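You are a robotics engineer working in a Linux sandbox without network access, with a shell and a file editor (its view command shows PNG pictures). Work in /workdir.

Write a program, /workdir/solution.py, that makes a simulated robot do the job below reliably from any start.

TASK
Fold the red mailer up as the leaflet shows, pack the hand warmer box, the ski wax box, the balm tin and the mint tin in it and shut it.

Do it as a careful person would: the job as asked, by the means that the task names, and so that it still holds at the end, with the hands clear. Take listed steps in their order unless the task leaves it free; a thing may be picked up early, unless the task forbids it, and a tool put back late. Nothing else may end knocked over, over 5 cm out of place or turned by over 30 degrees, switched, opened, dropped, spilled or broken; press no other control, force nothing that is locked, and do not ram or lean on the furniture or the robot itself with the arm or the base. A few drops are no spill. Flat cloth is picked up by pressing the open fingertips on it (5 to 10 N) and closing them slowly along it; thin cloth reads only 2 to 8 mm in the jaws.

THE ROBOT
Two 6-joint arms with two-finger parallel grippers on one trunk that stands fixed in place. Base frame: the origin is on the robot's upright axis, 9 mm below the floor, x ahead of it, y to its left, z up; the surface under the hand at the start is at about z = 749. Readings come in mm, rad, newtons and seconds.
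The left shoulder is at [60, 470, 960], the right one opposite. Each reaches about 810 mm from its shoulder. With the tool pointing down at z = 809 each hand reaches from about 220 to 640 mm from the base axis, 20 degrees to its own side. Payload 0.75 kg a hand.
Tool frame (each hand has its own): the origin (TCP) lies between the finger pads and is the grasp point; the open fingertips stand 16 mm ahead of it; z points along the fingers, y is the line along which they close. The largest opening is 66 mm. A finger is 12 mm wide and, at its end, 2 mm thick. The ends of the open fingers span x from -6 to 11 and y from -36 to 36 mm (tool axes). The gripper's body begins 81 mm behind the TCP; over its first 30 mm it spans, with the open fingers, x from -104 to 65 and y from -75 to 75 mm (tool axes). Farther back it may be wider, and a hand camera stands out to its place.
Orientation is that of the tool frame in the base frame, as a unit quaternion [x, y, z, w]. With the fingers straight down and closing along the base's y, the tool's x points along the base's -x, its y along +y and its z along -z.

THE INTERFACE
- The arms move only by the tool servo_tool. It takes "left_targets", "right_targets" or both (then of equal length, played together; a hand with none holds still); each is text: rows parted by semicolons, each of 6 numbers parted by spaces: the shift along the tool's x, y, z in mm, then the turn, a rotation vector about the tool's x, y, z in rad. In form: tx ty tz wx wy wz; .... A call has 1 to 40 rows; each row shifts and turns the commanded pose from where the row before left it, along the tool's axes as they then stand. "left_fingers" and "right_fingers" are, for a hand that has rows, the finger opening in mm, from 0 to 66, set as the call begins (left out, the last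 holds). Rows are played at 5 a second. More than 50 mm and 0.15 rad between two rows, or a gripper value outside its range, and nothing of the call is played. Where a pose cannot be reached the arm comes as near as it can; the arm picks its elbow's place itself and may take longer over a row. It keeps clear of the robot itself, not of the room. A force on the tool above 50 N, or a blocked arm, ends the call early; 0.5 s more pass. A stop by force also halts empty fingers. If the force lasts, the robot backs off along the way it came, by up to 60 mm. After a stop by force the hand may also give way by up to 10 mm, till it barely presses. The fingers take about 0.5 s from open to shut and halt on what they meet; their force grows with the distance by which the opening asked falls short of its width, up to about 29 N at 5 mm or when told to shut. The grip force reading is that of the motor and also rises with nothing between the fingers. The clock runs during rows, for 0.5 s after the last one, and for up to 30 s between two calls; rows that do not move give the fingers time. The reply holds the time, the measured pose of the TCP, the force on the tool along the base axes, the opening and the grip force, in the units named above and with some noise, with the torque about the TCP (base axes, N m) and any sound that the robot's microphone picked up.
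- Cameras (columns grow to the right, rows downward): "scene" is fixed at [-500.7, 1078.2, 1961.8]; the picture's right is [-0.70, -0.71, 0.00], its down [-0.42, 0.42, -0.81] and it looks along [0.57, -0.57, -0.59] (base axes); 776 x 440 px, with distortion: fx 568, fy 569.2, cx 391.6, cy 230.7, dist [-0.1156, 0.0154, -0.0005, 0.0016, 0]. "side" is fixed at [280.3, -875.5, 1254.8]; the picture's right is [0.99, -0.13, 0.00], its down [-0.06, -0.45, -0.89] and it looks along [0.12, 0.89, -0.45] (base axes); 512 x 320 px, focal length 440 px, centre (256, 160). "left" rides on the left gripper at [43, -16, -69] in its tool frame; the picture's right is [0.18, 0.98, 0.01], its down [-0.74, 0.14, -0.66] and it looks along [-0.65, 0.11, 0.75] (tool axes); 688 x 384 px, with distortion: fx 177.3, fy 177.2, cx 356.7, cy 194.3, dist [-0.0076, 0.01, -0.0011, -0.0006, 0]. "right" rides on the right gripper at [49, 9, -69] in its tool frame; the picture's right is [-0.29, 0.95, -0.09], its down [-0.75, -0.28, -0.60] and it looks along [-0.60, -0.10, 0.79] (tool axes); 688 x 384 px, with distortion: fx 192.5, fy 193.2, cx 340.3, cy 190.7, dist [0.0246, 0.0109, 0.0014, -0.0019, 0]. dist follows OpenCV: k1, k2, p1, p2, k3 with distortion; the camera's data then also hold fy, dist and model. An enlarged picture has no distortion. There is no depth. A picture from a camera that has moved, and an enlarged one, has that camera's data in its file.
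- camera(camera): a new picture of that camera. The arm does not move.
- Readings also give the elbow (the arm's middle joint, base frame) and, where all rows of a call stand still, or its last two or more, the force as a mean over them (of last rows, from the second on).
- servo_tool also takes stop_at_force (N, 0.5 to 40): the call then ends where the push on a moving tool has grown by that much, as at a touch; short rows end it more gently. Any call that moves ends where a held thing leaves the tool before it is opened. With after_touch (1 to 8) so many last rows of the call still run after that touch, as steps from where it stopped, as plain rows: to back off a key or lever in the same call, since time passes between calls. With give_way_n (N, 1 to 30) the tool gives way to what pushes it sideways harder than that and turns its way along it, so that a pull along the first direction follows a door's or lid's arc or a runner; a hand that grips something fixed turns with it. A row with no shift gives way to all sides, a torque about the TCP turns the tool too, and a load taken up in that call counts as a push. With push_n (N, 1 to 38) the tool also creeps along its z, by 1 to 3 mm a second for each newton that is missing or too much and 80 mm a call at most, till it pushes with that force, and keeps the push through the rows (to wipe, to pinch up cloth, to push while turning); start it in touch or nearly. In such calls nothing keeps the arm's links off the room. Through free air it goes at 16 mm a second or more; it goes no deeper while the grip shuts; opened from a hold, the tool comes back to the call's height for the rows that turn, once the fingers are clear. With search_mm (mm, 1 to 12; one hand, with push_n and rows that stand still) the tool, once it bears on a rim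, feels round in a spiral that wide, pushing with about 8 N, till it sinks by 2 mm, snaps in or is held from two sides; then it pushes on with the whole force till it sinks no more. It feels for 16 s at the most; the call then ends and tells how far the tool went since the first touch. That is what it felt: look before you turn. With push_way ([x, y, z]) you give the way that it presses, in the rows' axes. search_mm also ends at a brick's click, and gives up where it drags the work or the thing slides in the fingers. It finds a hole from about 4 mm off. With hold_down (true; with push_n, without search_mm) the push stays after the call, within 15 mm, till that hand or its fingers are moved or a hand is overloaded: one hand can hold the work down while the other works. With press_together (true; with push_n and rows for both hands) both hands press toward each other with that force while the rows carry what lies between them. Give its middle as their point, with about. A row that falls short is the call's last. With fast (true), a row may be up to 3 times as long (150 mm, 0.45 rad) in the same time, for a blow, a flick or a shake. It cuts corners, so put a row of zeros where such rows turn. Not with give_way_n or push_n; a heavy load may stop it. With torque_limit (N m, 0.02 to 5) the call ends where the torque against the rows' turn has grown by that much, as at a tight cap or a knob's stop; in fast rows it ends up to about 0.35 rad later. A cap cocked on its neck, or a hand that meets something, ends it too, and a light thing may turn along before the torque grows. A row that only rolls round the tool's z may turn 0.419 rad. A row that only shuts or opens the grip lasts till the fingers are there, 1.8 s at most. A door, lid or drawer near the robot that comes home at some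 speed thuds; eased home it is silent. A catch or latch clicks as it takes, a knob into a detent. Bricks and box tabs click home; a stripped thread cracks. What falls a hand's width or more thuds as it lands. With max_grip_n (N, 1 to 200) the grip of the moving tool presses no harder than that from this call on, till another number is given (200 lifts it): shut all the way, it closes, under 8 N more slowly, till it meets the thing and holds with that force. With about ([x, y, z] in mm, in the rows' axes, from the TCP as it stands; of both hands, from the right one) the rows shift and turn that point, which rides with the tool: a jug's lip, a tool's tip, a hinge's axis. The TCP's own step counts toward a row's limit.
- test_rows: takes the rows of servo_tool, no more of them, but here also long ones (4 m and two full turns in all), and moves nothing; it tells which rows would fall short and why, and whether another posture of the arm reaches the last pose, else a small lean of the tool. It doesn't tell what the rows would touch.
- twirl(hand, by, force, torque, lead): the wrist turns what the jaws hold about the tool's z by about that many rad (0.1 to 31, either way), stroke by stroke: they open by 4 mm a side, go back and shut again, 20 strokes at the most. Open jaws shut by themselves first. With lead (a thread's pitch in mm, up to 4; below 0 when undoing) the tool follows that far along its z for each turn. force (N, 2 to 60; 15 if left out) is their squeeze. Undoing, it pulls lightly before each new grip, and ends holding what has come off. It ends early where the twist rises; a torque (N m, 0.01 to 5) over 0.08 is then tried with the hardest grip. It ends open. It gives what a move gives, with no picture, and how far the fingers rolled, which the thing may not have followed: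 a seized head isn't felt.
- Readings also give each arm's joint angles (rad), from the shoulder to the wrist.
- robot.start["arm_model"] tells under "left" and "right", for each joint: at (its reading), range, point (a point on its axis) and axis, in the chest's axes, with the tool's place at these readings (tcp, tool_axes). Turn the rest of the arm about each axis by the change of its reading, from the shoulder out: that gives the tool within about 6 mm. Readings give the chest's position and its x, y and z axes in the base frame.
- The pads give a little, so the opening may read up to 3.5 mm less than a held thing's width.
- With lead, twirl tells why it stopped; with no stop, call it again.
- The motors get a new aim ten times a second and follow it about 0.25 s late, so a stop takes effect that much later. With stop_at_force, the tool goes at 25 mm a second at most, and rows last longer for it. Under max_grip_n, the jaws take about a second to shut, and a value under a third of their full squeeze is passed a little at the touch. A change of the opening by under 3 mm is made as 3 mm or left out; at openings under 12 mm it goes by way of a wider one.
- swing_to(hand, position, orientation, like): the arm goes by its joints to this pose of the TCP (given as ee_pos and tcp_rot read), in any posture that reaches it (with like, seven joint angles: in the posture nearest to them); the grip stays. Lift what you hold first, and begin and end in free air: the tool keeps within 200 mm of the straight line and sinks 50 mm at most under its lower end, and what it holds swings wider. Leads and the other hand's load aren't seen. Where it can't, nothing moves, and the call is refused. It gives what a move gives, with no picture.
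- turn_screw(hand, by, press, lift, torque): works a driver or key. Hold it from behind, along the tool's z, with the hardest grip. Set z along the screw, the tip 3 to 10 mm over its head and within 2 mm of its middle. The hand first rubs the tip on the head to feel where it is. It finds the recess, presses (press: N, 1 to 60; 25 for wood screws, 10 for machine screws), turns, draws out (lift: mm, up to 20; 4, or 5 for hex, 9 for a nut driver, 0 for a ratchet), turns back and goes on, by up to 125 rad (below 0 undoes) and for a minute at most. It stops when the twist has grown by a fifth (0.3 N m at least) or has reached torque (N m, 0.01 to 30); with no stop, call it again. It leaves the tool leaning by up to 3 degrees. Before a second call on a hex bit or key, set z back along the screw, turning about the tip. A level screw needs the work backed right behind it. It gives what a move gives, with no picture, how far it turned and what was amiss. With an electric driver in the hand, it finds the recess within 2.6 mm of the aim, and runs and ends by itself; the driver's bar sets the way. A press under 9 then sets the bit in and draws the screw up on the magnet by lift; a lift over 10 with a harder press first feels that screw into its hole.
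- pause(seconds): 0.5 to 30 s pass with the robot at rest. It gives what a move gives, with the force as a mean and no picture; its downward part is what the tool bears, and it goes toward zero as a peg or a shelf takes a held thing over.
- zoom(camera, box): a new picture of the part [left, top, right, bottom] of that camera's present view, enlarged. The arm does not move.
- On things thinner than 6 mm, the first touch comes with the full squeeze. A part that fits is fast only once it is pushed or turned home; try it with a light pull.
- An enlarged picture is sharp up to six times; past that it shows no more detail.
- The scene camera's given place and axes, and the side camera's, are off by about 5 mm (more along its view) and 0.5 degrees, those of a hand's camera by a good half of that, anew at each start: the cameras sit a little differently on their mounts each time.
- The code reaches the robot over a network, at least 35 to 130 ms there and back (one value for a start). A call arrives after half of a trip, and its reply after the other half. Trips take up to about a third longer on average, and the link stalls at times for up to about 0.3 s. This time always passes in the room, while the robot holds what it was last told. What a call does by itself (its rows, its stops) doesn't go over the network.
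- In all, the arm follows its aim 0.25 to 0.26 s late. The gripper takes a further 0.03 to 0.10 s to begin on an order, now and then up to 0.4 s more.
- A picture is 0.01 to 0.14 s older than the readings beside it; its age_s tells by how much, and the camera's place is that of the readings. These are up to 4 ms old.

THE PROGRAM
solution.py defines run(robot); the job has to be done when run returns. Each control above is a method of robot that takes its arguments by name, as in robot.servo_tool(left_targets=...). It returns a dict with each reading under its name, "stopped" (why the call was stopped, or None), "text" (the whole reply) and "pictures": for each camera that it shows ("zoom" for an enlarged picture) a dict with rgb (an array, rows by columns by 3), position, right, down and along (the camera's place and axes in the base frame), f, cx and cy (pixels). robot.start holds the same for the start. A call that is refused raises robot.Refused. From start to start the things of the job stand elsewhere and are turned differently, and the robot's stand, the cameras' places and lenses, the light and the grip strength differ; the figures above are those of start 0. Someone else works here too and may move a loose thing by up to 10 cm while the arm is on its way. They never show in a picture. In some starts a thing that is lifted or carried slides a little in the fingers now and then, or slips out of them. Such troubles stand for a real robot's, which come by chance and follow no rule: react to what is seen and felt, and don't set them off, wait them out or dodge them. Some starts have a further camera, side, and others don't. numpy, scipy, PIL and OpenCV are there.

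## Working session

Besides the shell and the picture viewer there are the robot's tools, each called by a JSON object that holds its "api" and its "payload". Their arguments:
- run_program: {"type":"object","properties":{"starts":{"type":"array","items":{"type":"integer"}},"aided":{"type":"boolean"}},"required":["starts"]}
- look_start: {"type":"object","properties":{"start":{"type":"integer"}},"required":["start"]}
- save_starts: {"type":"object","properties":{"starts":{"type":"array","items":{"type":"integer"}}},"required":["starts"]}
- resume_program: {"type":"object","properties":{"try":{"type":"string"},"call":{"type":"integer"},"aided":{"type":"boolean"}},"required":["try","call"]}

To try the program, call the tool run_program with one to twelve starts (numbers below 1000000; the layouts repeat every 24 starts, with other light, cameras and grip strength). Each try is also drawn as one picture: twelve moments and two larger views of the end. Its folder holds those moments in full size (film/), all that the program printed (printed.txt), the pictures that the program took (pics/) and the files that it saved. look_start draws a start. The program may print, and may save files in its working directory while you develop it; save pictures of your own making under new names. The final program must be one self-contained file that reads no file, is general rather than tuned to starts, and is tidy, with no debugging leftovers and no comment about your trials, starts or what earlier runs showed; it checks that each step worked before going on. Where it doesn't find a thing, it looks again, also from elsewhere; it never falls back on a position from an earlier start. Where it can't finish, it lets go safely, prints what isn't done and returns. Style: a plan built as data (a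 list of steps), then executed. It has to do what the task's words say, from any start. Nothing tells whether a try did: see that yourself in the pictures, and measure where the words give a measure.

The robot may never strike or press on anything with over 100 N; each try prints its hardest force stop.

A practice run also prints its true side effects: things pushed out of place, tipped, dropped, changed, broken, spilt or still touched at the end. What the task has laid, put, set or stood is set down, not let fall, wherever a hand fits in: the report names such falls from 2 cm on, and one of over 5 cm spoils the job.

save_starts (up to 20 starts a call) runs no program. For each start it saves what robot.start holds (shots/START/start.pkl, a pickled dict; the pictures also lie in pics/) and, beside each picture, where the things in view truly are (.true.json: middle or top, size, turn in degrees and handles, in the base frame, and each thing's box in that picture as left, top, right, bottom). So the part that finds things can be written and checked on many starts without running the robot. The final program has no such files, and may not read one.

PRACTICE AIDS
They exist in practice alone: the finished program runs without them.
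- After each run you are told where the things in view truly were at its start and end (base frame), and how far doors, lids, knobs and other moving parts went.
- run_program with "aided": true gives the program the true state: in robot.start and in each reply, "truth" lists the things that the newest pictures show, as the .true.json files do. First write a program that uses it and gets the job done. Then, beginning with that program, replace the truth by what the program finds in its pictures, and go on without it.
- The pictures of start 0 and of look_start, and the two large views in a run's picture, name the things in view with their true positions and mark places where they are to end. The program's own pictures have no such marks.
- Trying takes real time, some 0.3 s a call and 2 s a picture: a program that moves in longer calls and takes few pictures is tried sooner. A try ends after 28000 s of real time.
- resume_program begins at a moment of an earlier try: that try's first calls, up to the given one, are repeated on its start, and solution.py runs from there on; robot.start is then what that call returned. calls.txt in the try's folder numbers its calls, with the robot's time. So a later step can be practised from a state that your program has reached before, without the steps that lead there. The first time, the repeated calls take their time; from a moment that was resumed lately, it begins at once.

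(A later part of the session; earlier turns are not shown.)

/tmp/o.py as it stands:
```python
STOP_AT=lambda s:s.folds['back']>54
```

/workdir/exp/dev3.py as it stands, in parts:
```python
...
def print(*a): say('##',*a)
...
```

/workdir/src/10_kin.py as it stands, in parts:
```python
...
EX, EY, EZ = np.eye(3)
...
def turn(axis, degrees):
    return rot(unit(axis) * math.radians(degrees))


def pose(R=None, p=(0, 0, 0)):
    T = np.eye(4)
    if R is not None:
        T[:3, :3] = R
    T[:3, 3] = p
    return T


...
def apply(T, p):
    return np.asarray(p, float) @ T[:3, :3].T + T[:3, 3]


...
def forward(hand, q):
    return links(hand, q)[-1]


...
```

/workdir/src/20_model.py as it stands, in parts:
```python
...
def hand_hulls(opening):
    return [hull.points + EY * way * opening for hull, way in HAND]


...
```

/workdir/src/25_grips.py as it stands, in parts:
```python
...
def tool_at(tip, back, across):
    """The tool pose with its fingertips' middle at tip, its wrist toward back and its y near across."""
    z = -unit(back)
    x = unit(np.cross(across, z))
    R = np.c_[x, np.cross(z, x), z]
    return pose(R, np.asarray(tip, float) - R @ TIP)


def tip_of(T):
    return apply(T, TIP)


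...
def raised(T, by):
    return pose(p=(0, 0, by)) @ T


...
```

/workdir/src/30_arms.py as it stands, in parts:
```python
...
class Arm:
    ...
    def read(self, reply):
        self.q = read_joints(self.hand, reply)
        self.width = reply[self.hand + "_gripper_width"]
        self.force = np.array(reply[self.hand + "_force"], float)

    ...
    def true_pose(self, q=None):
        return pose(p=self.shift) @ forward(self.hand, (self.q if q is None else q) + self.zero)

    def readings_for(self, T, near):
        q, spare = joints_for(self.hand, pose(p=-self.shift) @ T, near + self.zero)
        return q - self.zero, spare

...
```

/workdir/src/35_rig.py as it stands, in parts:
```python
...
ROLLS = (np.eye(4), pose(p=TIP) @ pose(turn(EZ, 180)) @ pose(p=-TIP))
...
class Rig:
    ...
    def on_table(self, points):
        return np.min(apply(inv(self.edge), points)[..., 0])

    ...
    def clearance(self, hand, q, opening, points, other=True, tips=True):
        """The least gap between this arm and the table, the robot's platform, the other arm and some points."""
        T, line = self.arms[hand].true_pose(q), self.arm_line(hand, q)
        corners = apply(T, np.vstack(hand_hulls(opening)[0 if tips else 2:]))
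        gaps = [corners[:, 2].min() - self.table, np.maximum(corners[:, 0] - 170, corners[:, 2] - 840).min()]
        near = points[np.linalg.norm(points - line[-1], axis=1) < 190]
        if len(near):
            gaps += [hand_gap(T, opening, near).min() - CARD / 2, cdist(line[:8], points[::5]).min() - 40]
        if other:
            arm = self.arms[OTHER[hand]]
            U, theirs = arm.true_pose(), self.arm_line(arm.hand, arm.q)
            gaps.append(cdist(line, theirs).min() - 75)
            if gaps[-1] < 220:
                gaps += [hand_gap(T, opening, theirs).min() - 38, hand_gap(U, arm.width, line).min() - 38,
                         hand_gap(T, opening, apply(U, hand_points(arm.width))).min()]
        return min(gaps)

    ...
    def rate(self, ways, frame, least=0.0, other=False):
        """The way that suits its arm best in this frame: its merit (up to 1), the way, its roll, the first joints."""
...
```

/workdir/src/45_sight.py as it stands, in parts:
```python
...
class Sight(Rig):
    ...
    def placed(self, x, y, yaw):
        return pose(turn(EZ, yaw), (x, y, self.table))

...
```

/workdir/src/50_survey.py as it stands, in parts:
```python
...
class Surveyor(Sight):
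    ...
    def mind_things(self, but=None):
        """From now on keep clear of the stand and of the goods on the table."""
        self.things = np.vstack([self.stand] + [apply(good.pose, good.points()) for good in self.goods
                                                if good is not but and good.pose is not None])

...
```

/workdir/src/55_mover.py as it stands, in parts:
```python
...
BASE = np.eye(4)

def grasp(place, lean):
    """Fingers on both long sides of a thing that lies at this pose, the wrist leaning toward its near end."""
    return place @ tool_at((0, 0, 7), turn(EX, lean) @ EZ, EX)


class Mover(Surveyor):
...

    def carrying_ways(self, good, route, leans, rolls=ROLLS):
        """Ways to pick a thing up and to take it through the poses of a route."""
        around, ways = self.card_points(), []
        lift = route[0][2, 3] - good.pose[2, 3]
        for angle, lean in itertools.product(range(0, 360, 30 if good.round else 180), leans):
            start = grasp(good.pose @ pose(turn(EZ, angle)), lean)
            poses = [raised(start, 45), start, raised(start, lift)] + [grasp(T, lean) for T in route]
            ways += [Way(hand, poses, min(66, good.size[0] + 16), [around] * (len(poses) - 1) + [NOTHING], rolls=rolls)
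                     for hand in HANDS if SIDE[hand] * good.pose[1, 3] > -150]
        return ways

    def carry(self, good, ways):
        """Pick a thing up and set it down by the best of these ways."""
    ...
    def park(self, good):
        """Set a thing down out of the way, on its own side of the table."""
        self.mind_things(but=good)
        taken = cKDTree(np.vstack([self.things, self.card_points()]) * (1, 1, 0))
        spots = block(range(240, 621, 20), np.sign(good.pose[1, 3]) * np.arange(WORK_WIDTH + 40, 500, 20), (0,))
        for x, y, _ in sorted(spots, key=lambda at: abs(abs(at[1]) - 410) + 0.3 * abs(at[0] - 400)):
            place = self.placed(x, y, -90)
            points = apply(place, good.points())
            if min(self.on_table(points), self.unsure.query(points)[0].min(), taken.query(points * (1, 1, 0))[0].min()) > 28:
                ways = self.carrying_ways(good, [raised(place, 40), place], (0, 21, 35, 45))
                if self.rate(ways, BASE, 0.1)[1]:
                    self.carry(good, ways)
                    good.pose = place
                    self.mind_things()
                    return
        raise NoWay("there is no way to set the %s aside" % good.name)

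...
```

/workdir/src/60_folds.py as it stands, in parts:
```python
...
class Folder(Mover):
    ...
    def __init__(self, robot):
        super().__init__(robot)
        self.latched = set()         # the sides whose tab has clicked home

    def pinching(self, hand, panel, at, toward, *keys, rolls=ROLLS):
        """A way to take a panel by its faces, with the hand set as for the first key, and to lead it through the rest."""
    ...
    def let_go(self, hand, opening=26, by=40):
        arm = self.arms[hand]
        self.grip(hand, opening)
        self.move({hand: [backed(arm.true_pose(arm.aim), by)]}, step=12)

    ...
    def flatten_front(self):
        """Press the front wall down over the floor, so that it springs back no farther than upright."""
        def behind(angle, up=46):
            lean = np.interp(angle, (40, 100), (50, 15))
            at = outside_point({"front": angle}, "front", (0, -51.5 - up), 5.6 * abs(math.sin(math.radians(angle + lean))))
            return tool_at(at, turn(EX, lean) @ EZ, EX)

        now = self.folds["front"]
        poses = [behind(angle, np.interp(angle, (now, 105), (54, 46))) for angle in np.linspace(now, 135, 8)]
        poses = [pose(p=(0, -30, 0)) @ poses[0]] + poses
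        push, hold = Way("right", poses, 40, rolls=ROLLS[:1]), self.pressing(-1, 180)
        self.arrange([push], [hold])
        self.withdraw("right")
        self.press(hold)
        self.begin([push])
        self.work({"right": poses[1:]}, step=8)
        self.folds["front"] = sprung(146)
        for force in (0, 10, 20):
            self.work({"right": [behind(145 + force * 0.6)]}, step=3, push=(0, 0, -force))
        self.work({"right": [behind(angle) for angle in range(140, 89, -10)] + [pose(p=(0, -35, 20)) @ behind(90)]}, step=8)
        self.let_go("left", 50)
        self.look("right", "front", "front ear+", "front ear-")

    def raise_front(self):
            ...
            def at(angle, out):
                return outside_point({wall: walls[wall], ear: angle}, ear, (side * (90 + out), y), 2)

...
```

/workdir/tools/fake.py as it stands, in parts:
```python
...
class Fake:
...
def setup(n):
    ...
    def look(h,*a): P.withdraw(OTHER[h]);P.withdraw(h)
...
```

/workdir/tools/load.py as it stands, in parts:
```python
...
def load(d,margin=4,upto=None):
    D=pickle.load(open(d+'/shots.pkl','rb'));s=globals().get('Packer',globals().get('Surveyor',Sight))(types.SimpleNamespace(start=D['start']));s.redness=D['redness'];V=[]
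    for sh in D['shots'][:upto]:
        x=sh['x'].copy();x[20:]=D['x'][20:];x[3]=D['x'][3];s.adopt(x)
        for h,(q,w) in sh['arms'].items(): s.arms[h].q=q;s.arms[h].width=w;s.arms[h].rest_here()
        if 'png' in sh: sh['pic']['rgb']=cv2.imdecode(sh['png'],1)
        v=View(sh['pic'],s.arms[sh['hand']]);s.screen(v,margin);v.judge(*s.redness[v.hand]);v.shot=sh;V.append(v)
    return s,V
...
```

```bash
cd /workdir && cat src/65_packer.py src/70_plan.py exp/dev3.py; cat mk.sh v.sh f2.sh
```

```text
# ---------------------------------------------------------------- packing and shutting

class Packer(Folder):
    """The moves that fill the tray and shut its lid."""

    def in_the_way(self):
        return [good for good in self.goods
                if good.seat is None and np.abs(apply(good.pose, good.points())[:, 1]).min() < WORK_WIDTH]

    def clear_table(self):
        for good in sorted(self.in_the_way(), key=lambda good: -abs(good.pose[1, 3])):
            self.spot(good)
            try:
                self.park(good)
            except NoWay:
                continue

    def pack(self, good, side, under=None):
        """Lay a thing in one half of the tray, lengthwise from front to back."""
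        z = CARD + (Good.height if under else 0)
        x = under.seat[0, 3] if under else side * (53.5 - good.size[0] / 2)
        seat, high = pose(p=(x, 2, z)), 72 - z
        self.spot(good)
        hand = HANDS[int(good.pose[1, 3] < 0)]
        route = [pose(p=(-SIDE[hand] * 190, -25, 72)), pose(p=(x, -10, 72)), raised(seat, high), seat]
        self.arrange([Way(hand, [grasp(T, 21) for T in route], 60, rolls=ROLLS[:1])])
        ways = self.carrying_ways(good, [self.box @ T for T in route], (22, 27), ROLLS[:1])
        self.mind_things(but=good)
        if not self.rate(ways, BASE)[1]:
            return self.park(good)
        self.carry(good, ways)
        good.pose, good.seat = None, seat
        self.mind_things()
        self.look(hand)

    def wing_pinching(self, side, *keys):
        return self.pinching(WORKER[side], "wing" + TAG[side], (side * 114, 172), 90 - side * 55, {}, *keys,
                             rolls=[ROLLS[side < 0]])

    def fold_flaps(self):
        """Fold the tuck flap and the lid's wings in, each while the other hand holds a wing."""
        right, left = (self.wing_pinching(side, {"wing" + TAG[side]: 112}, {"wing" + TAG[side]: 60}) for side in (1, -1))
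        tuck = self.pinching("left", "tuck", (-58, 240), 158, {}, {"tuck": 128}, {"tuck": 74})
        ways = [way for way, crease in ((tuck, "tuck"), (left, "wing-")) if self.folds[crease] < 40]
        self.arrange([right], *([way] for way in ways))
        self.withdraw("left")
        self.pinch([right])
        if tuck in ways:
            self.fold([tuck])
        self.lead_on(self.pinch([left]))
        self.lead_on(right)
        for hand in HANDS:
            self.let_go(hand)
        self.look("right", "tuck", "wing+", "wing-")

    def shut(self):
        """Lower the lid with its wings held in till the side walls keep them; then bend the tuck flap in behind the
        front wall and press the lid down."""
        def pinned(lid, wing):
            return pinch_pose({**self.folds, "lid": lid, "wing-": wing}, "wing-", (-118, 165), 133)

        def poked(lid, wing, off=0):
            at = outside_point({**self.folds, "lid": lid, "wing+": wing}, "wing+", (118, 172), 2.5 + off)
            return tool_at(at, (0.8, 0, 0.6), EY)

        def astride(lid, tuck, out=35, opening=None, slope=None):
            folds = {**self.folds, "lid": lid, "tuck": tuck}
            on_tuck, on_lid = outside_point(folds, "tuck", (25, 208.5 + out)), outside_point(folds, "lid", (25, 175.5))
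            across = unit(on_tuck - on_lid) if slope is None else turn(EX, slope) @ -EY
            opening = opening or np.linalg.norm(on_tuck - on_lid)
            return tool_at(on_lid + across * opening / 2, np.cross(across, EX) + 0.25 * EX, across), opening

        lid, wing, tuck = self.folds["lid"], self.folds["wing-"], max(60, self.folds["tuck"])
        lids = np.linspace(lid, 34, 5)[1:]
        pins = [pinned(lid, max(wing, angle)) for angle in (65, 85, 95, 96, 96)] + [pinned(a, 95) for a in lids]
        pokes = [poked(lid, angle) for angle in (45, 60, 80, 100, 115)] + [poked(a, 115) for a in lids]
        closing = ([astride(*angles) for angles in ((34, tuck), (40, tuck + 5), (45, 88), (49, 102), (53, 116), (60, 117),
                                                    (65, 114), (70, 106, 28))]
                   + [astride(a, 90, opening=opening, slope=slope)
                      for a, opening, slope in ((70, 50, 20), (70, 66, 20), (80, 66, 8), (90, 66, 0))])
        first, last = pinned(lid, wing), closing[-1][0]
        pin = Way("left", [backed(first, 35), first, first] + pins, 20, rolls=ROLLS[1:])
        poke = Way("right", [poked(lid, min(40, self.folds["wing+"]), 15)] + pokes, 0, rolls=ROLLS[:1])
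        close = Way("right", [backed(closing[0][0], 35)] + [T for T, _ in closing], closing[0][1])
        self.arrange([pin], [close], [poke])
        self.withdraw("right")
        self.pinch([pin], 22)
        self.begin([poke])
        self.work({"left": pins, "right": pokes}, step=6, loose=True)
        self.work({"left": [pinned(34, 91)] * 2, "right": [poked(34, 88), poked(34, 88, 40)]}, loose=True)
        self.folds.update({"lid": 34, "wing+": 88, "wing-": 90})
        self.begin([close])
        self.work({"right": close.poses[1:2]}, step=6)
        self.let_go("left", 12, 25)
        self.work({"left": [pose(p=(-50, 0, 20)) @ backed(pinned(34, 90), 25)]})
        for T, opening in closing[1:]:
            self.work({"right": [T]}, opening=opening, step=6, loose=True, max_grip_n=15)
        self.work({"right": [last] * 2}, push=(0, 0, -10))
        self.folds.update({"lid": 90, "tuck": 90})
        self.work({"right": [raised(last, 60)]})
        self.look("right", "lid", "tuck", "wing+", "wing-")

    def release(self):
        """Open each hand that is at work and draw it back."""
        for hand, arm in self.arms.items():
            around = np.vstack([self.card_points(), self.things])
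            if self.clearance(hand, arm.q, arm.width, around) < 15:
                with contextlib.suppress(Trouble):
                    self.swing(hand, arm.q)
                    self.grip(hand, min(66, arm.width + 18))
                T = arm.true_pose()
                for away in (backed(T, 60), raised(backed(T, 35), 25), raised(T, 50), backed(T, 25)):
                    with contextlib.suppress(Trouble):
                        self.swing(hand, arm.q)
                        self.move({hand: [away]}, step=10, loose=True)
                        break

    def recover(self):
        """After a move has failed: let go and see how things stand."""
        if self.unsure is not None:
            self.release()
            self.mind_things()
            with contextlib.suppress(Trouble):
                self.look("right", *CREASES)
# ---------------------------------------------------------------- the plan

Step = collections.namedtuple("Step", "what move done")
ROUNDS = 7                           # a step's move is repeated till the step is done, at most so often


def make_plan(p):
    def folded(least, *creases):
        return lambda: min(p.folds[crease] for crease in creases) >= least

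    def packing(good, side, under=None):
        return Step("pack the " + good.name, lambda: p.pack(good, side, under), lambda: good.seat is not None)

    warmer, wax, balm, mint = p.goods
    return [
        Step("find the mailer and the things to pack", p.survey, lambda: p.unsure is not None),
        Step("clear the middle of the table", p.clear_table, lambda: not p.in_the_way()),
        Step("fold the front wall up", p.raise_front, lambda: p.folds["front"] >= (62 if p.flattened else 82)),
        Step("lift the end of the left strip", lambda: p.lift_strip(-1), folded(9, "inner-")),
        Step("lift the end of the right strip", lambda: p.lift_strip(1), folded(9, "inner+")),
        Step("fold the back wall up", p.raise_back, folded(54, "back")),
        Step("fold the left ears in", lambda: p.fold_ears(-1), folded(55, *ears(-1))),
        Step("fold the right ears in", lambda: p.fold_ears(1), folded(55, *ears(1))),
        Step("raise the right side wall and roll it in", lambda: p.roll_side(1), lambda: 1 in p.latched),
        Step("raise the left side wall and roll it in", lambda: p.roll_side(-1), lambda: -1 in p.latched),
        packing(warmer, -1),
        packing(wax, 1),
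        packing(balm, -1, warmer),
        packing(mint, 1, wax),
        Step("fold the tuck flap and the lid's wings", p.fold_flaps, folded(40, "tuck", "wing+", "wing-")),
        Step("shut the lid", p.shut, folded(84, "lid")),
    ]


def run(robot):
    packer = Packer(robot)
    plan = make_plan(packer)
    for k, step in enumerate(plan):
        for _ in range(ROUNDS):
            if not step.done():
                try:
                    step.move()
                except Trouble as trouble:
                    print("While trying to %s: %s." % (step.what, trouble))
                    packer.recover()
        if not step.done():
            print("Not done: " + "; ".join(step.what for step in plan[k:]) + ".")
            break
    else:
        print("The mailer is folded, packed and shut.")
    for hand in HANDS:
        with contextlib.suppress(Trouble):
            packer.withdraw(hand)
import pickle,traceback,time,sys
np.set_printoptions(precision=1,suppress=True,linewidth=200)
NAMES={'front wall':'front','back wall':'back','lid':'lid','tuck flap':'tuck'}
for a,b in (('left','-'),('right','+')):
    for c,d in (('outer wall','outer'),('wall top','top'),('inner wall','inner'),('front ear','front ear'),('back ear','back ear'),('lid wing','wing')): NAMES[a+' '+c]=d+b
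def short(k): return k.replace('front ear','fe').replace('back ear','be').replace('outer','o').replace('inner','i').replace('top','t').replace('wing','w').replace('front','F').replace('back','B')
LOG=open('log.txt','w',buffering=1)
def say(*a): LOG.write(' '.join(map(str,a))+'\n')
def print(*a): say('##',*a)
STOP_AFTER=3;STOP_AT=None;STATE=None
class Stop(Exception): pass
class Count:
    def __init__(s,r): s.r=r;s.n=0;s.start=r.start;s.Refused=r.Refused
    def __getattr__(s,k):
        def f(**a): s.n+=1;return getattr(s.r,k)(**a)
        return f
Plain=Packer
class Packer(Plain):
    def __init__(s,robot):
        global P;P=s
        s.tfolds=dict.fromkeys(CREASES,0.);s.titems={};s.tbox=None;s.shots=[];s.off=np.eye(4);s.troubles=0;s.states={};s.m=None
        super().__init__(Count(robot))
        if STATE: s.restore(pickle.loads(STATE))
        s.take(robot.start)
    def state(s):
        d={k:v for k,v in s.__dict__.items() if k not in ('robot','arms','latest','shots','goods','states','last','heard','unsure')}
        d['goods']=[g.__dict__ for g in s.goods];d['unsure']=s.unsure.data[::2].astype(np.float32) if s.unsure else None;d['arms']={h:a.__dict__ for h,a in s.arms.items()};d['n']=s.robot.n
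        return pickle.dumps(d)
    def restore(s,d):
        for g,v in zip(s.goods,d.pop('goods')): g.__dict__.update(v)
        for h,v in d.pop('arms').items(): s.arms[h].__dict__.update(v)
        s.robot.n=d.pop('n')+2;s.__dict__.update(d);s.unsure=cKDTree(s.unsure)
    def take(s,r):
        super().take(r);s.t=r.get('time_s',0);s.fresh=set();s.last=r;s.truth(r)
        ex=[l for l in r['text'].split('\n') if not l.startswith(('left_','right_','time_s','chest','left joints','right joints','stops so'))]
        if ex: say('  TEXT',str(ex)[:200])
    def truth(s,r):
        for t in r.get('truth',[]):
            if t['name']=='red mailer': s.tbox=pose(turn(EZ,t['yaw']),(*t['centre'][:2],t['centre'][2]-1.4));s.m=(t['centre'],t['yaw'],t['tilt'])
            elif 'now' in t: s.tfolds[NAMES[t['name'][11:]]]=t['now'];s.fresh.add(NAMES[t['name'][11:]])
            elif 'centre' in t:
                o=s.titems.get(t['name'],t);s.titems[t['name']]=t
                if np.abs(vec(*o['centre'])-t['centre']).max()>2: say('  moved',t['name'],t['centre'],t['yaw'],t.get('tilt'),'in box',apply(inv(s.tbox),t['centre']))
    def photograph(s,hand,margin=4):
        r=s.robot.camera(camera=hand);pic=r['pictures'][hand];s.truth(r)
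        s.shots.append(dict(hand=hand,pic={**pic,'rgb':None},n=s.robot.n,arms={h:(a.q,a.width) for h,a in s.arms.items()},t=s.t,tbox=s.tbox,tfolds=dict(s.tfolds),fresh=set(s.fresh),x=s.unknowns(),items=dict(s.titems),off=s.off,why=[f.name for f in traceback.extract_stack()][-6:]))
        s.shots[-1]['png']=cv2.imencode('.png',np.asarray(pic['rgb']))[1]
        view=s.latest[hand]=View(pic,s.arms[hand]);s.screen(view,margin)
        if hand in s.redness: view.judge(*s.redness[hand])
        return view
    def calibrate(s):
        v=super().calibrate()
        if s.m: s.off=s.box@inv(s.tbox);say('# cal',s.box[:3,3]-s.tbox[:3,3])
        return v
    def err(s):
        if not s.m: return ''
        D=inv(s.off@s.tbox)@s.box;return 'd(%.0f %.0f %.0f)%s'%(*D[:2,3],heading(D),' tilt%d'%s.m[2] if s.m[2] else '')
    def look(s,h,*c):
        n=len(s.shots);who=sys._getframe(1).f_code.co_name;t0=time.process_time();x0=s.unknowns()
        try: super().look(h,*c)
        finally:
            for sh in s.shots[n:]: sh['look']=(n,c,x0)
            fr=set().union(*[sh['fresh'] for sh in s.shots[n:]])
            say('# %s c%d t%d v%d:%d cpu%d'%(who,s.robot.n,s.t,n,len(s.shots)-n,time.process_time()-t0),'(%.0f %.0f %.0f)'%tuple(s.unknowns()[:3]),s.err(),' '.join('%s=%.0f'%(short(k),v)+('/%.0f'%s.tfolds[k] if k in fr and abs(v-s.tfolds[k])>3 else '') for k,v in s.folds.items() if (k in c and len(c)<16) or (k in fr and abs(v-s.tfolds[k])>5) or abs(v-x0[4+CREASES.index(k)])>5))
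        s.states[s.robot.n]=s.state()
        if STOP_AT and STOP_AT(s): raise Stop()
    def spot(s,g):
        n=len(s.shots);super().spot(g);t=s.titems.get(g.name)
        if t: say(' spot',g.name,len(s.shots)-n,g.pose[:2,3]-apply(s.off,t['centre'])[:2],g.size-t['size'][1::-1],'%.0f'%((heading(g.pose)-t['yaw'])%180-90))
    def play(s,aims,*a,**k):
        try: super().play(aims,*a,**k)
        finally:
            f=sys._getframe(1)
            while f.f_code.co_name in ('move','work','grip'): f=f.f_back
            if f.f_code.co_name not in ('look','travel','spot','look_round'):
                say('  ',f.f_code.co_name,'c%d'%s.robot.n,*['%s e%s w%.1f'%(h[0],tip_of(inv(s.box)@a.true_pose())-tip_of(inv(s.box)@a.true_pose(a.aim)),a.width) for h in aims for a in [s.arms[h]]],s.err(),' '.join('%s=%.0f'%(short(k),v) for k,v in s.tfolds.items() if abs(v)>=2 and k in s.fresh))
    def recover(s):
        e=sys.exc_info()[1];say('## at',[(f.name,f.lineno) for f in traceback.extract_tb(e.__traceback__)][1:],'c%d'%s.robot.n)
        s.troubles+=1
        if s.troubles>=STOP_AFTER: raise Stop()
        super().recover()
plain_run=run
def run(robot):
    if STATE: robot.start['pictures']={h:robot.camera(camera=h)['pictures'][h] for h in HANDS};d=pickle.loads(STATE)['arms'];[robot.start.setdefault(h+k,v) for h in HANDS for k,v in (('_joint angles',np.insert(d[h]['q']*vec(*[-SIDE[h],1,1,-SIDE[h],1,-SIDE[h]]),2,0)),('_gripper_width',66),('_force',[0,0,0]))]
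    try: plain_run(robot)
    except Stop: say('## stop')
    except Exception as e: say('## CRASH',traceback.format_exc()[-900:])
    pickle.dump(dict(shots=P.shots,x=P.unknowns(),redness=P.redness,start=robot.start),open('shots.pkl','wb'));pickle.dump(P.states,open('states.pkl','wb'))
#!/bin/bash
cd /workdir; for f in src/*.py "$@"; do cat $f; printf '\n\n'; done > solution.py; python3 -m py_compile solution.py
cd /workdir; ./l.sh; cat last/log.txt | cut -c1-260; rm -f /tmp/m.png; ls last/s_* >/dev/null 2>&1 && python3 tools/mont.py ${1:-3} ${2:-512} last/s_*.png
cd /workdir; export OMP_NUM_THREADS=1 OPENBLAS_NUM_THREADS=1; (timeout 550 python3 -u tools/fake.py $1 > /tmp/a.txt 2>&1 &  timeout 550 python3 -u tools/fake.py $2 > /tmp/b.txt 2>&1; wait); for f in a b; do tail -n 60 /tmp/$f.txt | grep -v '\^\^' | cut -c1-220 | tr '\n' ';' ; echo; done
```

```bash
cd /workdir && sed -n '150,156p;173,177p' runs/056_start8/calls.txt | cut -c1-400; grep -n -B6 -A1 'TEXT' runs/056_start8/log.txt | cut -c1-200 | head -40; ls runs/056_start8; cat tools/fake.py tools/load.py
```

```text
150 217.8 s camera
151 220.1 s swing_to
152 223.5 s swing_to
153 224.5 s servo_tool
154 229.2 s swing_to
155 230.4 s servo_tool
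156 234.2 s swing_to
173 264.6 s pause
174 264.8 s camera
175 266.3 s servo_tool
176 268.7 s swing_to
177 269.8 s pause
20-   carry c144 l e[-0.5 -0.6 -0.7] w46.0 d(0 -0 -0) 
21-  moved balm tin [402.0, 410.0, 742.0] -48.0 0 in box [ 174.4 -321.    10.4]
22-   carry c145 l e[ 0.7 -0.5  0.3] w46.0 d(0 -0 -0) 
23-   carry c146 l e[ 0.4 -0.2  0.3] w53.0 d(0 -0 -0) 
24-   carry c147 l e[ 0.7  0.2 -1.5] w53.0 d(0 -0 -0) 
25- spot hand warmer box 1 [-1.6 -0.5] [1.5 0. ] 0
26:  TEXT ["left hand out of reach, approached as far as the arm can: row 2 (row 2: the arm would meet the robot's body; short by 4.0 mm and 0.0 rad)"]
27-   carry c154 l e[0. 0. 0.] w65.9 d(0 -0 -0) 
28-## While trying to clear the middle of the table: a move was cut short: out of reach.
29-## at [('clear_table', 1649), ('park', 1278), ('carry', 1256), ('move', 599), ('play', 1887), ('play', 580)] c154
30-# recover c168 t241 v38:2 cpu1 (417 44 154) d(-1 1 0) 
31- spot hand warmer box 1 [-2.3 -0.2] [1. 1.] 0
32:  TEXT ["left hand out of reach, approached as far as the arm can: row 2 (row 2: the arm would meet the robot's body; short by 7.0 mm and 0.017 rad)"]
33-   carry c175 l e[0. 0. 0.] w65.9 d(-1 1 0) 
34-## While trying to clear the middle of the table: a move was cut short: out of reach.
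35-## at [('clear_table', 1649), ('park', 1278), ('carry', 1256), ('move', 599), ('play', 1887), ('play', 580)] c175
36-# recover c189 t269 v41:2 cpu1 (417 44 154) d(-0 2 -0) 
37- spot hand warmer box 1 [-1.7  0. ] [0.5 0. ] 1
38:  TEXT ["left hand out of reach, approached as far as the arm can: row 2 (row 2: the arm would meet the robot's body; short by 6.0 mm and 0.0 rad)"]
39-   carry c196 l e[0. 0. 0.] w65.9 d(-0 2 -0) 
calls.txt
film
film.png
log.txt
pics
printed.txt
shots.pkl
solution.py
states.pkl
"""Kinematic stand-in for the robot: runs the plan on recorded maps. usage: fake.py START"""
exec(open('/workdir/tools/load.py').read())
import traceback
class Fake:
    class Refused(Exception): pass
    def __init__(s,p): s.q={h:p.arms[h].q for h in HANDS};s.w={h:66. for h in HANDS};s.t=0
    def reply(s,**k):
        r=dict(stopped=None,text='click')
        for h in HANDS:
            g=-SIDE[h];r[h+'_joint angles']=np.insert(s.q[h]*[g,1,1,g,1,g],2,0);r[h+'_gripper_width']=s.w[h];r[h+'_force']=[0,0,0]
        return r
    pause=reply
    def swing_to(s,hand,position,orientation,like):
        s.q[hand]=read_joints(hand,{hand+'_joint angles':like});s.t+=3;return s.reply()
    def servo_tool(s,**k):
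        for h in HANDS:
            if h+'_targets' in k:
                s.q[h]=P.arms[h].aim;s.t+=.5+.2*k[h+'_targets'].count(';');s.w[h]=k.get(h+'_fingers',s.w[h])
                if k.get(h+'_fingers')==0:
                    f=sys._getframe()
                    while f:
                        n=f.f_code.co_name;L=f.f_locals
                        if n=='travel': break
                        w={'crank':lambda:L['length']+2,'carry':lambda:L['good'].size[0]-1,'pinch':lambda:2,'clamp':lambda:8.5,'crease_strip':lambda:2,'shift':lambda:8.5,'seat_tab':lambda:8.5}.get(n)
                        if w: s.w[h]=w();break
                        f=f.f_back
        return s.reply()
def setup(n):
    global P
    P,V=load(glob.glob(f'/workdir/runs/05[5-9]_start{n}')[0],upto=30);T=truth(n);V=V[:22:2]+V[22:30];P.find_goods(V);P.map_table(V)
    for g in P.goods: t=T[g.name];g.pose=P.placed(*t['centre'][:2],t['yaw']+90);g.size=vec(*t['size'][1::-1])
    P.mind_things();P.robot=Fake(P)
    def look(h,*a): P.withdraw(OTHER[h]);P.withdraw(h)
    P.look=look;P.spot=lambda g:look('left');P.glance=lambda *a:None
    sh=P.shift;P.shift=lambda goal:(print('   shift',goal[:2,3].round(),round(heading(goal))),sh(goal))
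    ar=P.arrange
    def arrange(*parts,**k):
        try: ar(*parts,**k)
        except NoWay: print([why(w,P.box) for w in parts]);raise
        print('%s'%np.round([10*P.rate(w,P.box,-1)[0] for w in parts]),end=' ')
    P.arrange=arrange
    return P
def why(ways,box):
    o=[]
    for w in ways:
        arm=P.arms[w.hand]
        for i,roll in enumerate(w.rolls):
            room,q=max(arm.postures(box@w.dense@roll),key=lambda a:a[0]);path=arm.follow(box@w.poses@roll,q)[0]
            c=[P.clearance(w.hand,at,w.opening,np.vstack([apply(box,sc),P.things]),False,False) for at,sc in zip(path,w.scenes)]
            o+=['%s%d room %.0f gap %.0f@%d'%(w.hand[0],i,room,min(c),np.argmin(c))]
    return ', '.join(o)
def step(name,*a):
    t=time.time()
    try: getattr(P,name)(*a);print(name,[getattr(x,'name',x) for x in a],'ok t=%d cpu=%d'%(P.robot.t,time.time()-t))
    except Trouble as e: print(name,'FAIL',e,[(f.name,f.lineno) for f in traceback.extract_tb(e.__traceback__)][1:]);sys.exit()
if __name__=='__main__':
    setup(int(sys.argv[1]))
    step('clear_table');print([g.pose[:2,3].round() for g in P.goods])
    for k in range(3): step('raise_front')
    for sd in (-1,1): step('lift_strip',sd)
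    for b in (0,42,64): step('raise_back');P.folds['back']=b
    for sd in (-1,1): step('fold_ears',sd)
    for sd in (1,1,-1,-1): step('roll_side',sd)
    G=P.goods
    for a in ((G[0],-1),(G[1],1),(G[2],-1,G[0]),(G[3],1,G[1])):
        while a[0].seat is None: step('pack',*a)
    step('fold_flaps');step('shut')
exec(open('/workdir/tools/chk.py').read())
import pickle,json,types,time
def load(d,margin=4,upto=None):
    D=pickle.load(open(d+'/shots.pkl','rb'));s=globals().get('Packer',globals().get('Surveyor',Sight))(types.SimpleNamespace(start=D['start']));s.redness=D['redness'];V=[]
    for sh in D['shots'][:upto]:
        x=sh['x'].copy();x[20:]=D['x'][20:];x[3]=D['x'][3];s.adopt(x)
        for h,(q,w) in sh['arms'].items(): s.arms[h].q=q;s.arms[h].width=w;s.arms[h].rest_here()
        if 'png' in sh: sh['pic']['rgb']=cv2.imdecode(sh['png'],1)
        v=View(sh['pic'],s.arms[sh['hand']]);s.screen(v,margin);v.judge(*s.redness[v.hand]);v.shot=sh;V.append(v)
    return s,V
def truth(n): return {t['name']:t for t in json.load(open(f'/workdir/shots/{n}/pics/000_scene.true.json'))['things']}
```

```bash
cd /workdir && python3 - <<'E'
import re
s=open('src/60_folds.py').read()
s=s.replace("""        self.latched = set()         # the sides whose tab has clicked home
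""","""        self.latched = set()         # the sides whose tab has clicked home
        self.flattened = False       # whether the front wall has been pressed down as far as it goes
""")
s=s.replace("""        self.let_go("left", 50)
        self.look("right", "front",""","""        self.let_go("left", 50)
        self.flattened = True
        self.look("right", "front",""")
open('src/60_folds.py','w').write(s)
E
cat tools/chk.py | head -20; cat > /tmp/t.py <<'E'
import sys
exec(open('/workdir/tools/fake.py').read().split("if __name__")[0])
P=setup(8)
g=P.goods[0]
mv=P.move
def move(poses,**k):
    for h,w in poses.items():
        a=P.arms[h]
        for T in [a.true_pose(a.aim)]+list(w):
            q=a.readings_for(T,a.aim)[0];U=forward(h,q)
            print(h,tip_of(T).round(),T[:3,2].round(2),T[:3,0].round(2),[tuple(apply(U,c)[apply(U,c)[:,0].argmin()].round()) for c in hand_hulls(66)],np.degrees(q).round())
    mv(poses,**k)
P.move=move
np.set_printoptions(legacy='1.25')
P.park(g)
E
python3 /tmp/t.py
```

```text
import sys,glob
for f in sorted(glob.glob('/workdir/src/*.py')): exec(compile(open(f).read(),f,'exec'))
np.set_printoptions(precision=1,suppress=True,linewidth=200)
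def canon(cx=350,cy=0,yaw=-90,z=740): return pose(turn(EZ,yaw),(cx,cy,z))
def check(h,M,path,skip=(),near=14):
    "path: (T in mailer frame, w, folds)"
    o=dict(table=1e9,card=(1e9,''),reach=1e9,lim=(1e9,0),plat=1e9,q4=1e9);qs=[]
    for k,(T,w,f) in enumerate(path):
        H=hand_hulls(w);o['table']=min(o['table'],apply(T,np.vstack([H[0][4:],H[1][4:]]+H[2:]))[:,2].min())
        P=panel_poses(f)
        for n in PANELS:
            if n in skip: continue
            g=hand_gap(T,w,apply(P[n],CARD_POINTS[n])).min()-1.4
            o['card']=min(o['card'],(round(g,1),n+'@%d'%k))
        q,sp=joints_for(h,M@T,qs[-1] if qs else None);qs.append(q);o['reach']=min(o['reach'],sp)
        B=apply(M@T,np.vstack(H));o['plat']=min(o['plat'],np.maximum(B[:,0]-178,B[:,2]-845).min())
    qs=np.degrees(qs);qs[:,5]-=360*round((qs[:,5].max()+qs[:,5].min())/720)
    return 'tab %.0f card %s %s reach %.0f plat %.0f q1<%.0f q3 %.0f..%.0f q4 %.0f..%.0f q5 %.0f..%.0f'%(o['table'],*o['card'],o['reach'],o['plat'],qs[:,1].max(),*[g(qs[:,j]) for j in (3,4,5) for g in (min,max)])
def draw(f,hands,eye=(300,-500,400),size=(420,340),sc=.9,at=(30,20,70)):
    z=-unit(eye);x=unit(np.cross(z,EZ));y=np.cross(z,x);R=np.array([x,y,z])
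left [249. 267. 781.] [-0.   0.7 -0.7] [ 0.  -0.7 -0.7] [(191.0, 216.0, 860.0), (290.0, 267.0, 789.0), (175.0, 200.0, 881.0), (224.0, 156.0, 944.0), (213.0, 116.0, 974.0), (218.0, 152.0, 829.0), (224.0, 207.0, 947.0)] [ -63.   35.  108. -158.  -80.   15.]
left [248. 269. 738.] [-0.   0.7 -0.7] [ 0.  -0.7 -0.7] [(190.0, 217.0, 817.0), (289.0, 269.0, 746.0), (175.0, 201.0, 837.0), (224.0, 156.0, 900.0), (214.0, 116.0, 929.0), (217.0, 153.0, 785.0), (224.0, 207.0, 903.0)] [ -63.   42.  106. -157.  -75.   13.]
left [248. 269. 738.] [-0.   0.7 -0.7] [ 0.  -0.7 -0.7] [(190.0, 217.0, 817.0), (289.0, 269.0, 746.0), (175.0, 201.0, 837.0), (224.0, 156.0, 900.0), (214.0, 116.0, 929.0), (217.0, 153.0, 785.0), (224.0, 207.0, 903.0)] [ -63.   42.  106. -157.  -75.   13.]
left [248. 269. 778.] [-0.   0.7 -0.7] [ 0.  -0.7 -0.7] [(190.0, 217.0, 857.0), (289.0, 269.0, 786.0), (175.0, 201.0, 877.0), (224.0, 156.0, 940.0), (214.0, 115.0, 969.0), (217.0, 153.0, 825.0), (224.0, 207.0, 944.0)] [ -63.   35.  108. -158.  -80.   15.]
left [360. 410. 778.] [ 0.7  0.  -0.7] [-0.7 -0.  -0.7] [(287.0, 439.0, 829.0), (280.0, 338.0, 831.0), (257.0, 325.0, 846.0), (212.0, 382.0, 900.0), (168.0, 378.0, 928.0), (225.0, 368.0, 805.0), (278.0, 377.0, 915.0)] [-24.  17. 160. -20. -42.   1.]
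left [360. 410. 748.] [ 0.7  0.  -0.7] [-0.7 -0.  -0.7] [(286.0, 438.0, 798.0), (279.0, 337.0, 801.0), (257.0, 325.0, 817.0), (212.0, 382.0, 870.0), (168.0, 378.0, 898.0), (224.0, 367.0, 775.0), (277.0, 377.0, 884.0)] [-24.  27. 158. -17. -50.  -4.]
left [360. 410. 748.] [ 0.7  0.  -0.7] [-0.7 -0.  -0.7] [(286.0, 438.0, 798.0), (279.0, 337.0, 801.0), (257.0, 325.0, 817.0), (212.0, 382.0, 870.0), (168.0, 378.0, 898.0), (224.0, 367.0, 775.0), (277.0, 377.0, 884.0)] [-24.  27. 158. -17. -50.  -4.]
left [360. 410. 738.] [ 0.7  0.  -0.7] [-0.7 -0.  -0.7] [(286.0, 438.0, 788.0), (279.0, 337.0, 791.0), (256.0, 324.0, 807.0), (212.0, 382.0, 860.0), (168.0, 378.0, 888.0), (224.0, 367.0, 765.0), (277.0, 377.0, 874.0)] [-24.  31. 157. -16. -53.  -5.]
left [360. 410. 738.] [ 0.7 -0.  -0.7] [-0.7  0.  -0.7] [(286.0, 438.0, 788.0), (279.0, 337.0, 791.0), (256.0, 324.0, 807.0), (212.0, 382.0, 860.0), (168.0, 378.0, 888.0), (224.0, 367.0, 765.0), (277.0, 377.0, 874.0)] [-24.  31. 157. -16. -53.  -5.]
left [360. 410. 778.] [ 0.7  0.  -0.7] [-0.7 -0.  -0.7] [(287.0, 439.0, 829.0), (280.0, 338.0, 831.0), (257.0, 325.0, 846.0), (212.0, 382.0, 900.0), (168.0, 378.0, 928.0), (225.0, 368.0, 805.0), (278.0, 377.0, 915.0)] [-24.  17. 160. -20. -42.   1.]
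```

View /workdir/runs/056_start8/film.png

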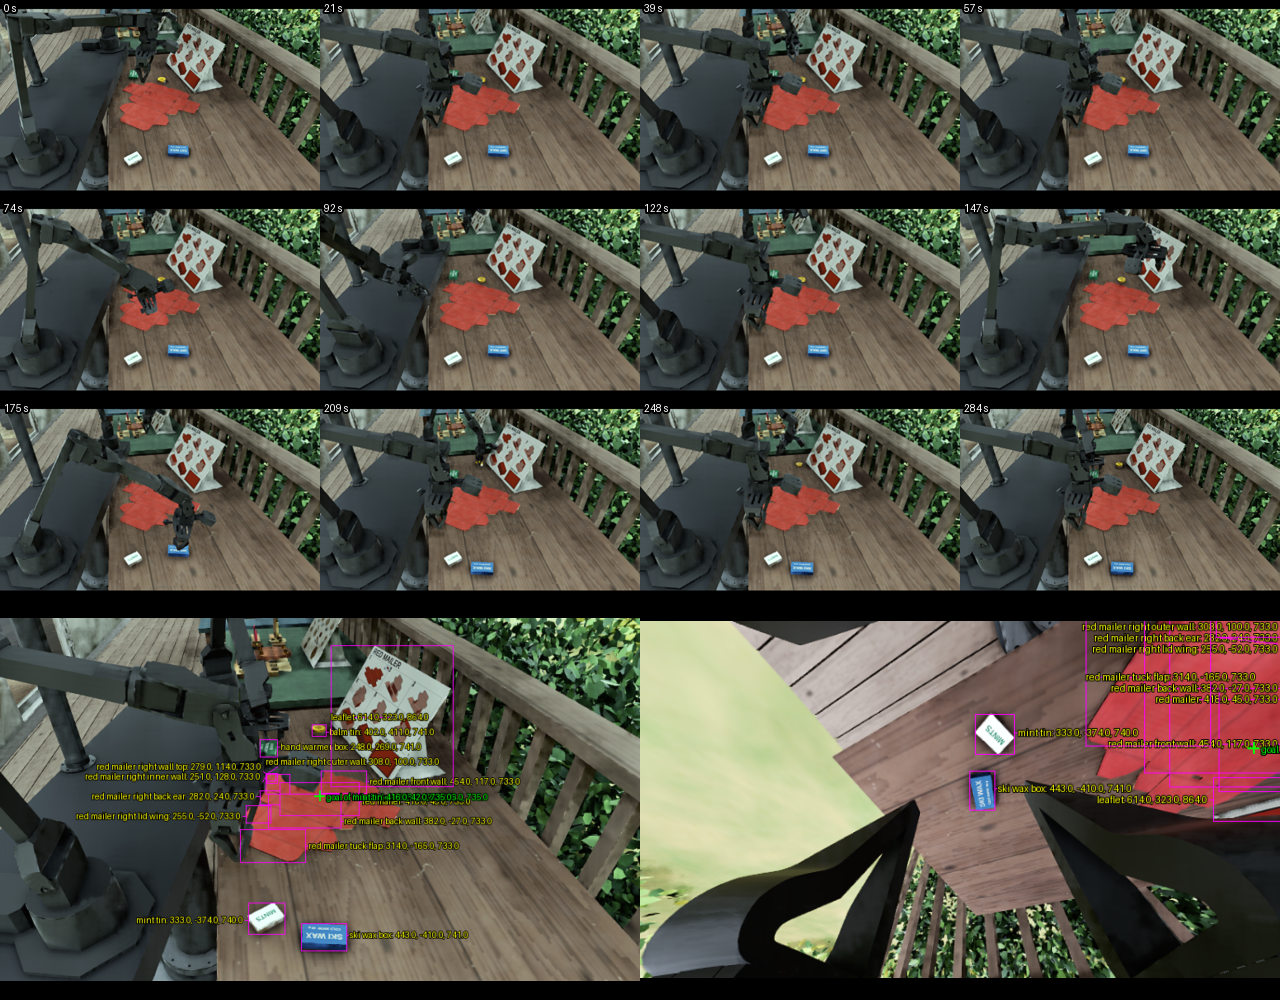

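```bash
cd /workdir && cat > /tmp/t.py <<'E'
import json,glob
for n in range(24):
    T={t['name']:t for t in json.load(open(f'/workdir/shots/{n}/pics/000_scene.true.json'))['things']}
    print(n,[(k[:4],*[round(v) for v in t['centre'][:2]],round(t['yaw'])%180) for k,t in T.items() if k in('hand warmer box','ski wax box','balm tin','mint tin')])
E
python3 /tmp/t.py; ls shots | tr '\n' ' '
```

```text
0 [('hand', 404, -317, 100), ('ski ', 573, -285, 146), ('balm', 561, 237, 3), ('mint', 317, 140, 33)]
1 [('hand', 325, -325, 150), ('ski ', 301, -211, 1), ('balm', 607, 218, 56), ('mint', 453, 403, 85)]
2 [('hand', 338, -277, 133), ('ski ', 502, 321, 117), ('balm', 509, -220, 18), ('mint', 393, 279, 1)]
3 [('hand', 420, -251, 152), ('ski ', 417, 305, 141), ('balm', 361, 265, 161), ('mint', 317, -225, 165)]
4 [('hand', 634, -131, 70), ('ski ', 343, 356, 176), ('balm', 284, -449, 132), ('mint', 498, 334, 46)]
5 [('hand', 589, -208, 58), ('ski ', 378, 308, 31), ('balm', 228, 253, 87), ('mint', 310, -273, 116)]
6 [('hand', 440, 470, 77), ('ski ', 520, -150, 126), ('balm', 271, 324, 32), ('mint', 338, -217, 31)]
7 [('hand', 288, -291, 128), ('ski ', 380, 382, 139), ('balm', 539, -160, 138), ('mint', 587, 201, 124)]
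8 [('hand', 248, 269, 92), ('ski ', 503, -327, 179), ('balm', 425, 207, 40), ('mint', 333, -374, 38)]
9 [('hand', 447, -326, 77), ('ski ', 258, 153, 45), ('balm', 313, -269, 102), ('mint', 420, 214, 170)]
10 [('hand', 419, 312, 172), ('ski ', 263, -281, 9), ('balm', 536, -197, 129), ('mint', 465, 210, 79)]
11 [('hand', 342, 409, 14), ('ski ', 263, 518, 47), ('balm', 492, -212, 122), ('mint', 482, -98, 121)]
12 [('hand', 398, -443, 117), ('ski ', 585, 220, 128), ('balm', 539, 124, 82), ('mint', 489, -369, 67)]
13 [('hand', 297, -314, 112), ('ski ', 517, -161, 125), ('balm', 326, 296, 163), ('mint', 264, 383, 113)]
14 [('hand', 453, -316, 156), ('ski ', 340, -300, 87), ('balm', 326, 293, 64), ('mint', 445, 304, 116)]
15 [('hand', 367, -431, 144), ('ski ', 307, 280, 38), ('balm', 231, 129, 82), ('mint', 435, -314, 136)]
16 [('hand', 335, 385, 151), ('ski ', 444, -364, 129), ('balm', 597, -126, 77), ('mint', 362, 194, 164)]
17 [('hand', 593, -220, 1), ('ski ', 282, 259, 1), ('balm', 476, 229, 48), ('mint', 459, -424, 110)]
18 [('hand', 384, -456, 178), ('ski ', 356, 210, 86), ('balm', 536, 172, 113), ('mint', 473, -390, 81)]
19 [('hand', 340, -412, 142), ('ski ', 387, 230, 151), ('balm', 477, -376, 87), ('mint', 500, 192, 133)]
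20 [('hand', 423, -240, 43), ('ski ', 313, 456, 82), ('balm', 416, 460, 127), ('mint', 303, -190, 62)]
21 [('hand', 374, -428, 107), ('ski ', 422, 155, 58), ('balm', 612, 227, 38), ('mint', 511, -485, 1)]
22 [('hand', 353, 248, 77), ('ski ', 617, -139, 48), ('balm', 431, 345, 101), ('mint', 356, -359, 25)]
23 [('hand', 361, -159, 96), ('ski ', 545, -193, 70), ('balm', 317, 547, 28), ('mint', 484, 408, 55)]
0 1 10 11 12 13 14 15 16 17 18 19 2 20 21 22 23 3 4 5 6 7 8 9 
```

```bash
cd /workdir && cat > tools/ed.py <<'E'
def sub(f,a,b,n=1):
    import glob
    f=glob.glob('/workdir/src/'+f+'*')[0] if f[0].isdigit() else '/workdir/'+f
    s=open(f).read();assert s.count(a)>=1 and (n==0 or s.count(a)==n),(f,s.count(a),a[:60]);open(f,'w').write(s.replace(a,b))
E
python3 - <<'E'
exec(open('/workdir/tools/ed.py').read())
sub('35','''        gaps = [corners[:, 2].min() - self.table, np.maximum(corners[:, 0] - 170, corners[:, 2] - 840).min()]
''','''        read = apply(forward(hand, q), np.vstack(hand_hulls(opening)))
        gaps = [corners[:, 2].min() - self.table, np.maximum(read[:, 0] - 184, read[:, 2] - 852).min()]
''')
sub('55','''def grasp(place, lean):
    """Fingers on both long sides of a thing that lies at this pose, the wrist leaning toward its near end."""
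    return place @ tool_at((0, 0, 7), turn(EX, lean) @ EZ, EX)
''','''def grasp(place, lean, tilt=0):
    """Fingers on both long sides of a thing that lies at this pose, the wrist leaning toward its near end."""
    R = turn(EY, tilt)
    return place @ tool_at((0, 0, 7 + abs(tilt) / 6), R @ turn(EX, lean) @ EZ, R @ EX)
''')
sub('55','''leans, rolls=ROLLS):''','''leans, tilts=(0,), rolls=ROLLS):''')
sub('55','''        for angle, lean in itertools.product(range(0, 360, 30 if good.round else 180), leans):
            start = grasp(good.pose @ pose(turn(EZ, angle)), lean)
''','''        for angle, lean, tilt in itertools.product(range(0, 360, 30 if good.round else 180), leans, tilts):
            start = grasp(good.pose @ pose(turn(EZ, angle)), lean, tilt)
''')
sub('55','''        for x, y, _ in sorted(spots, key=lambda at: abs(abs(at[1]) - 410) + 0.3 * abs(at[0] - 400)):
            place = self.placed(x, y, -90)
            points = apply(place, good.points())
            if min(self.on_table(points), self.unsure.query(points)[0].min(), taken.query(points * (1, 1, 0))[0].min()) > 28:
                ways = self.carrying_ways(good, [raised(place, 40), place], (0, 21, 35, 45))
                if self.rate(ways, BASE, 0.1)[1]:
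                    self.carry(good, ways)
                    good.pose = place
                    self.mind_things()
                    return
''','''
        def is_free(place):
            points = apply(place, good.points())
            return min(self.on_table(points), *self.unsure.query(points)[0], *taken.query(points * (1, 1, 0))[0]) > 28

        spots = sorted(spots, key=lambda at: abs(abs(at[1]) - 410) + 0.3 * abs(at[0] - 400))
        places = list(filter(is_free, (self.placed(x, y, -90) for x, y, _ in spots)))[:12]
        for tilts, place in itertools.product(((0,), (12, -12)), places):
            ways = self.carrying_ways(good, [raised(place, 40), place], (0, 21, 35, 45), tilts)
            if self.rate(ways, BASE, 0.1)[1]:
                self.carry(good, ways)
                good.pose = place
                self.mind_things()
                return
''')
sub('65','(22, 27), ROLLS[:1])','(22, 27), rolls=ROLLS[:1])')
E
echo "STOP_AFTER=3" > /tmp/o.py; ./mk.sh exp/dev3.py /tmp/o.py; ./f2.sh 8 3 | cut -c1-1500
```

```text
clear_table [] ok t=48 cpu=1;[array([360., 410.]), array([ 440., -410.]), array([260., 410.]), array([ 333., -374.])];   shift [375. -74.] -105;[8.] raise_front [] ok t=84 cpu=1;   shift [435. -92.] -122;[8.] raise_front [] ok t=116 cpu=1;   shift [429. -25.] -104;[ 8. 10.] raise_front [] ok t=158 cpu=1;   shift [371.   6.] -95;[7.] lift_strip [-1] ok t=188 cpu=1;[6.] lift_strip [1] ok t=202 cpu=0;   shift [ 335. -137.] -113;[8.] raise_back [] ok t=234 cpu=0;   shift [362. -65.] -105;[7.] raise_back [] ok t=267 cpu=1;   shift [394. -26.] -95;[3.] raise_back [] ok t=308 cpu=7;[ 9. 10.] fold_ears [-1] ok t=341 cpu=0;[10. 10.] fold_ears [1] ok t=374 cpu=0;   shift [403. -14.] -79;[ 6. 10.] roll_side [1] ok t=416 cpu=2;[2. 9.] roll_side [1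] ok t=459 cpu=5;   shift [393. -28.] -102;[ 5. 10.] roll_side [-1] ok t=519 cpu=4;[ 0. 10.] roll_side [-1] ok t=562 cpu=4;[9.] pack ['hand warmer box', -1] ok t=590 cpu=0;[10.] pack ['ski wax box', 1] ok t=615 cpu=0;[9.] pack ['balm tin', -1, 'hand warmer box'] ok t=640 cpu=0;[10.] pack ['mint tin', 1, 'ski wax box'] ok t=665 cpu=0;[9. 7. 6.] fold_flaps [] ok t=728 cpu=0;   shift [ 429. -101.] -112;[ 8. 10. 10.] shut [] ok t=803 cpu=2;
clear_table [] ok t=65 cpu=1;[array([ 400., -410.]), array([440., 410.]), array([540., 410.]), array([ 300., -410.])];   shift [377. -62.] -103;['l0 room -28 gap 31@2, l1 room -30 gap 31@2, r0 room -104 gap 34@2, r1 room -101 gap 34@2, l0 room -62 gap 31@2, l1 room -65 gap 31@2, r0 room -58 gap 31@2, r1 room -55 gap 31@2'];raise_front FAIL there is no way to shift the mailer [('raise_front', 121), ('crank', 78), ('alone', 69), ('arrange', 38), ('arrange', 143), ('<lambda>', 35), ('shift', 100), ('shifting_ways', 96)];
```

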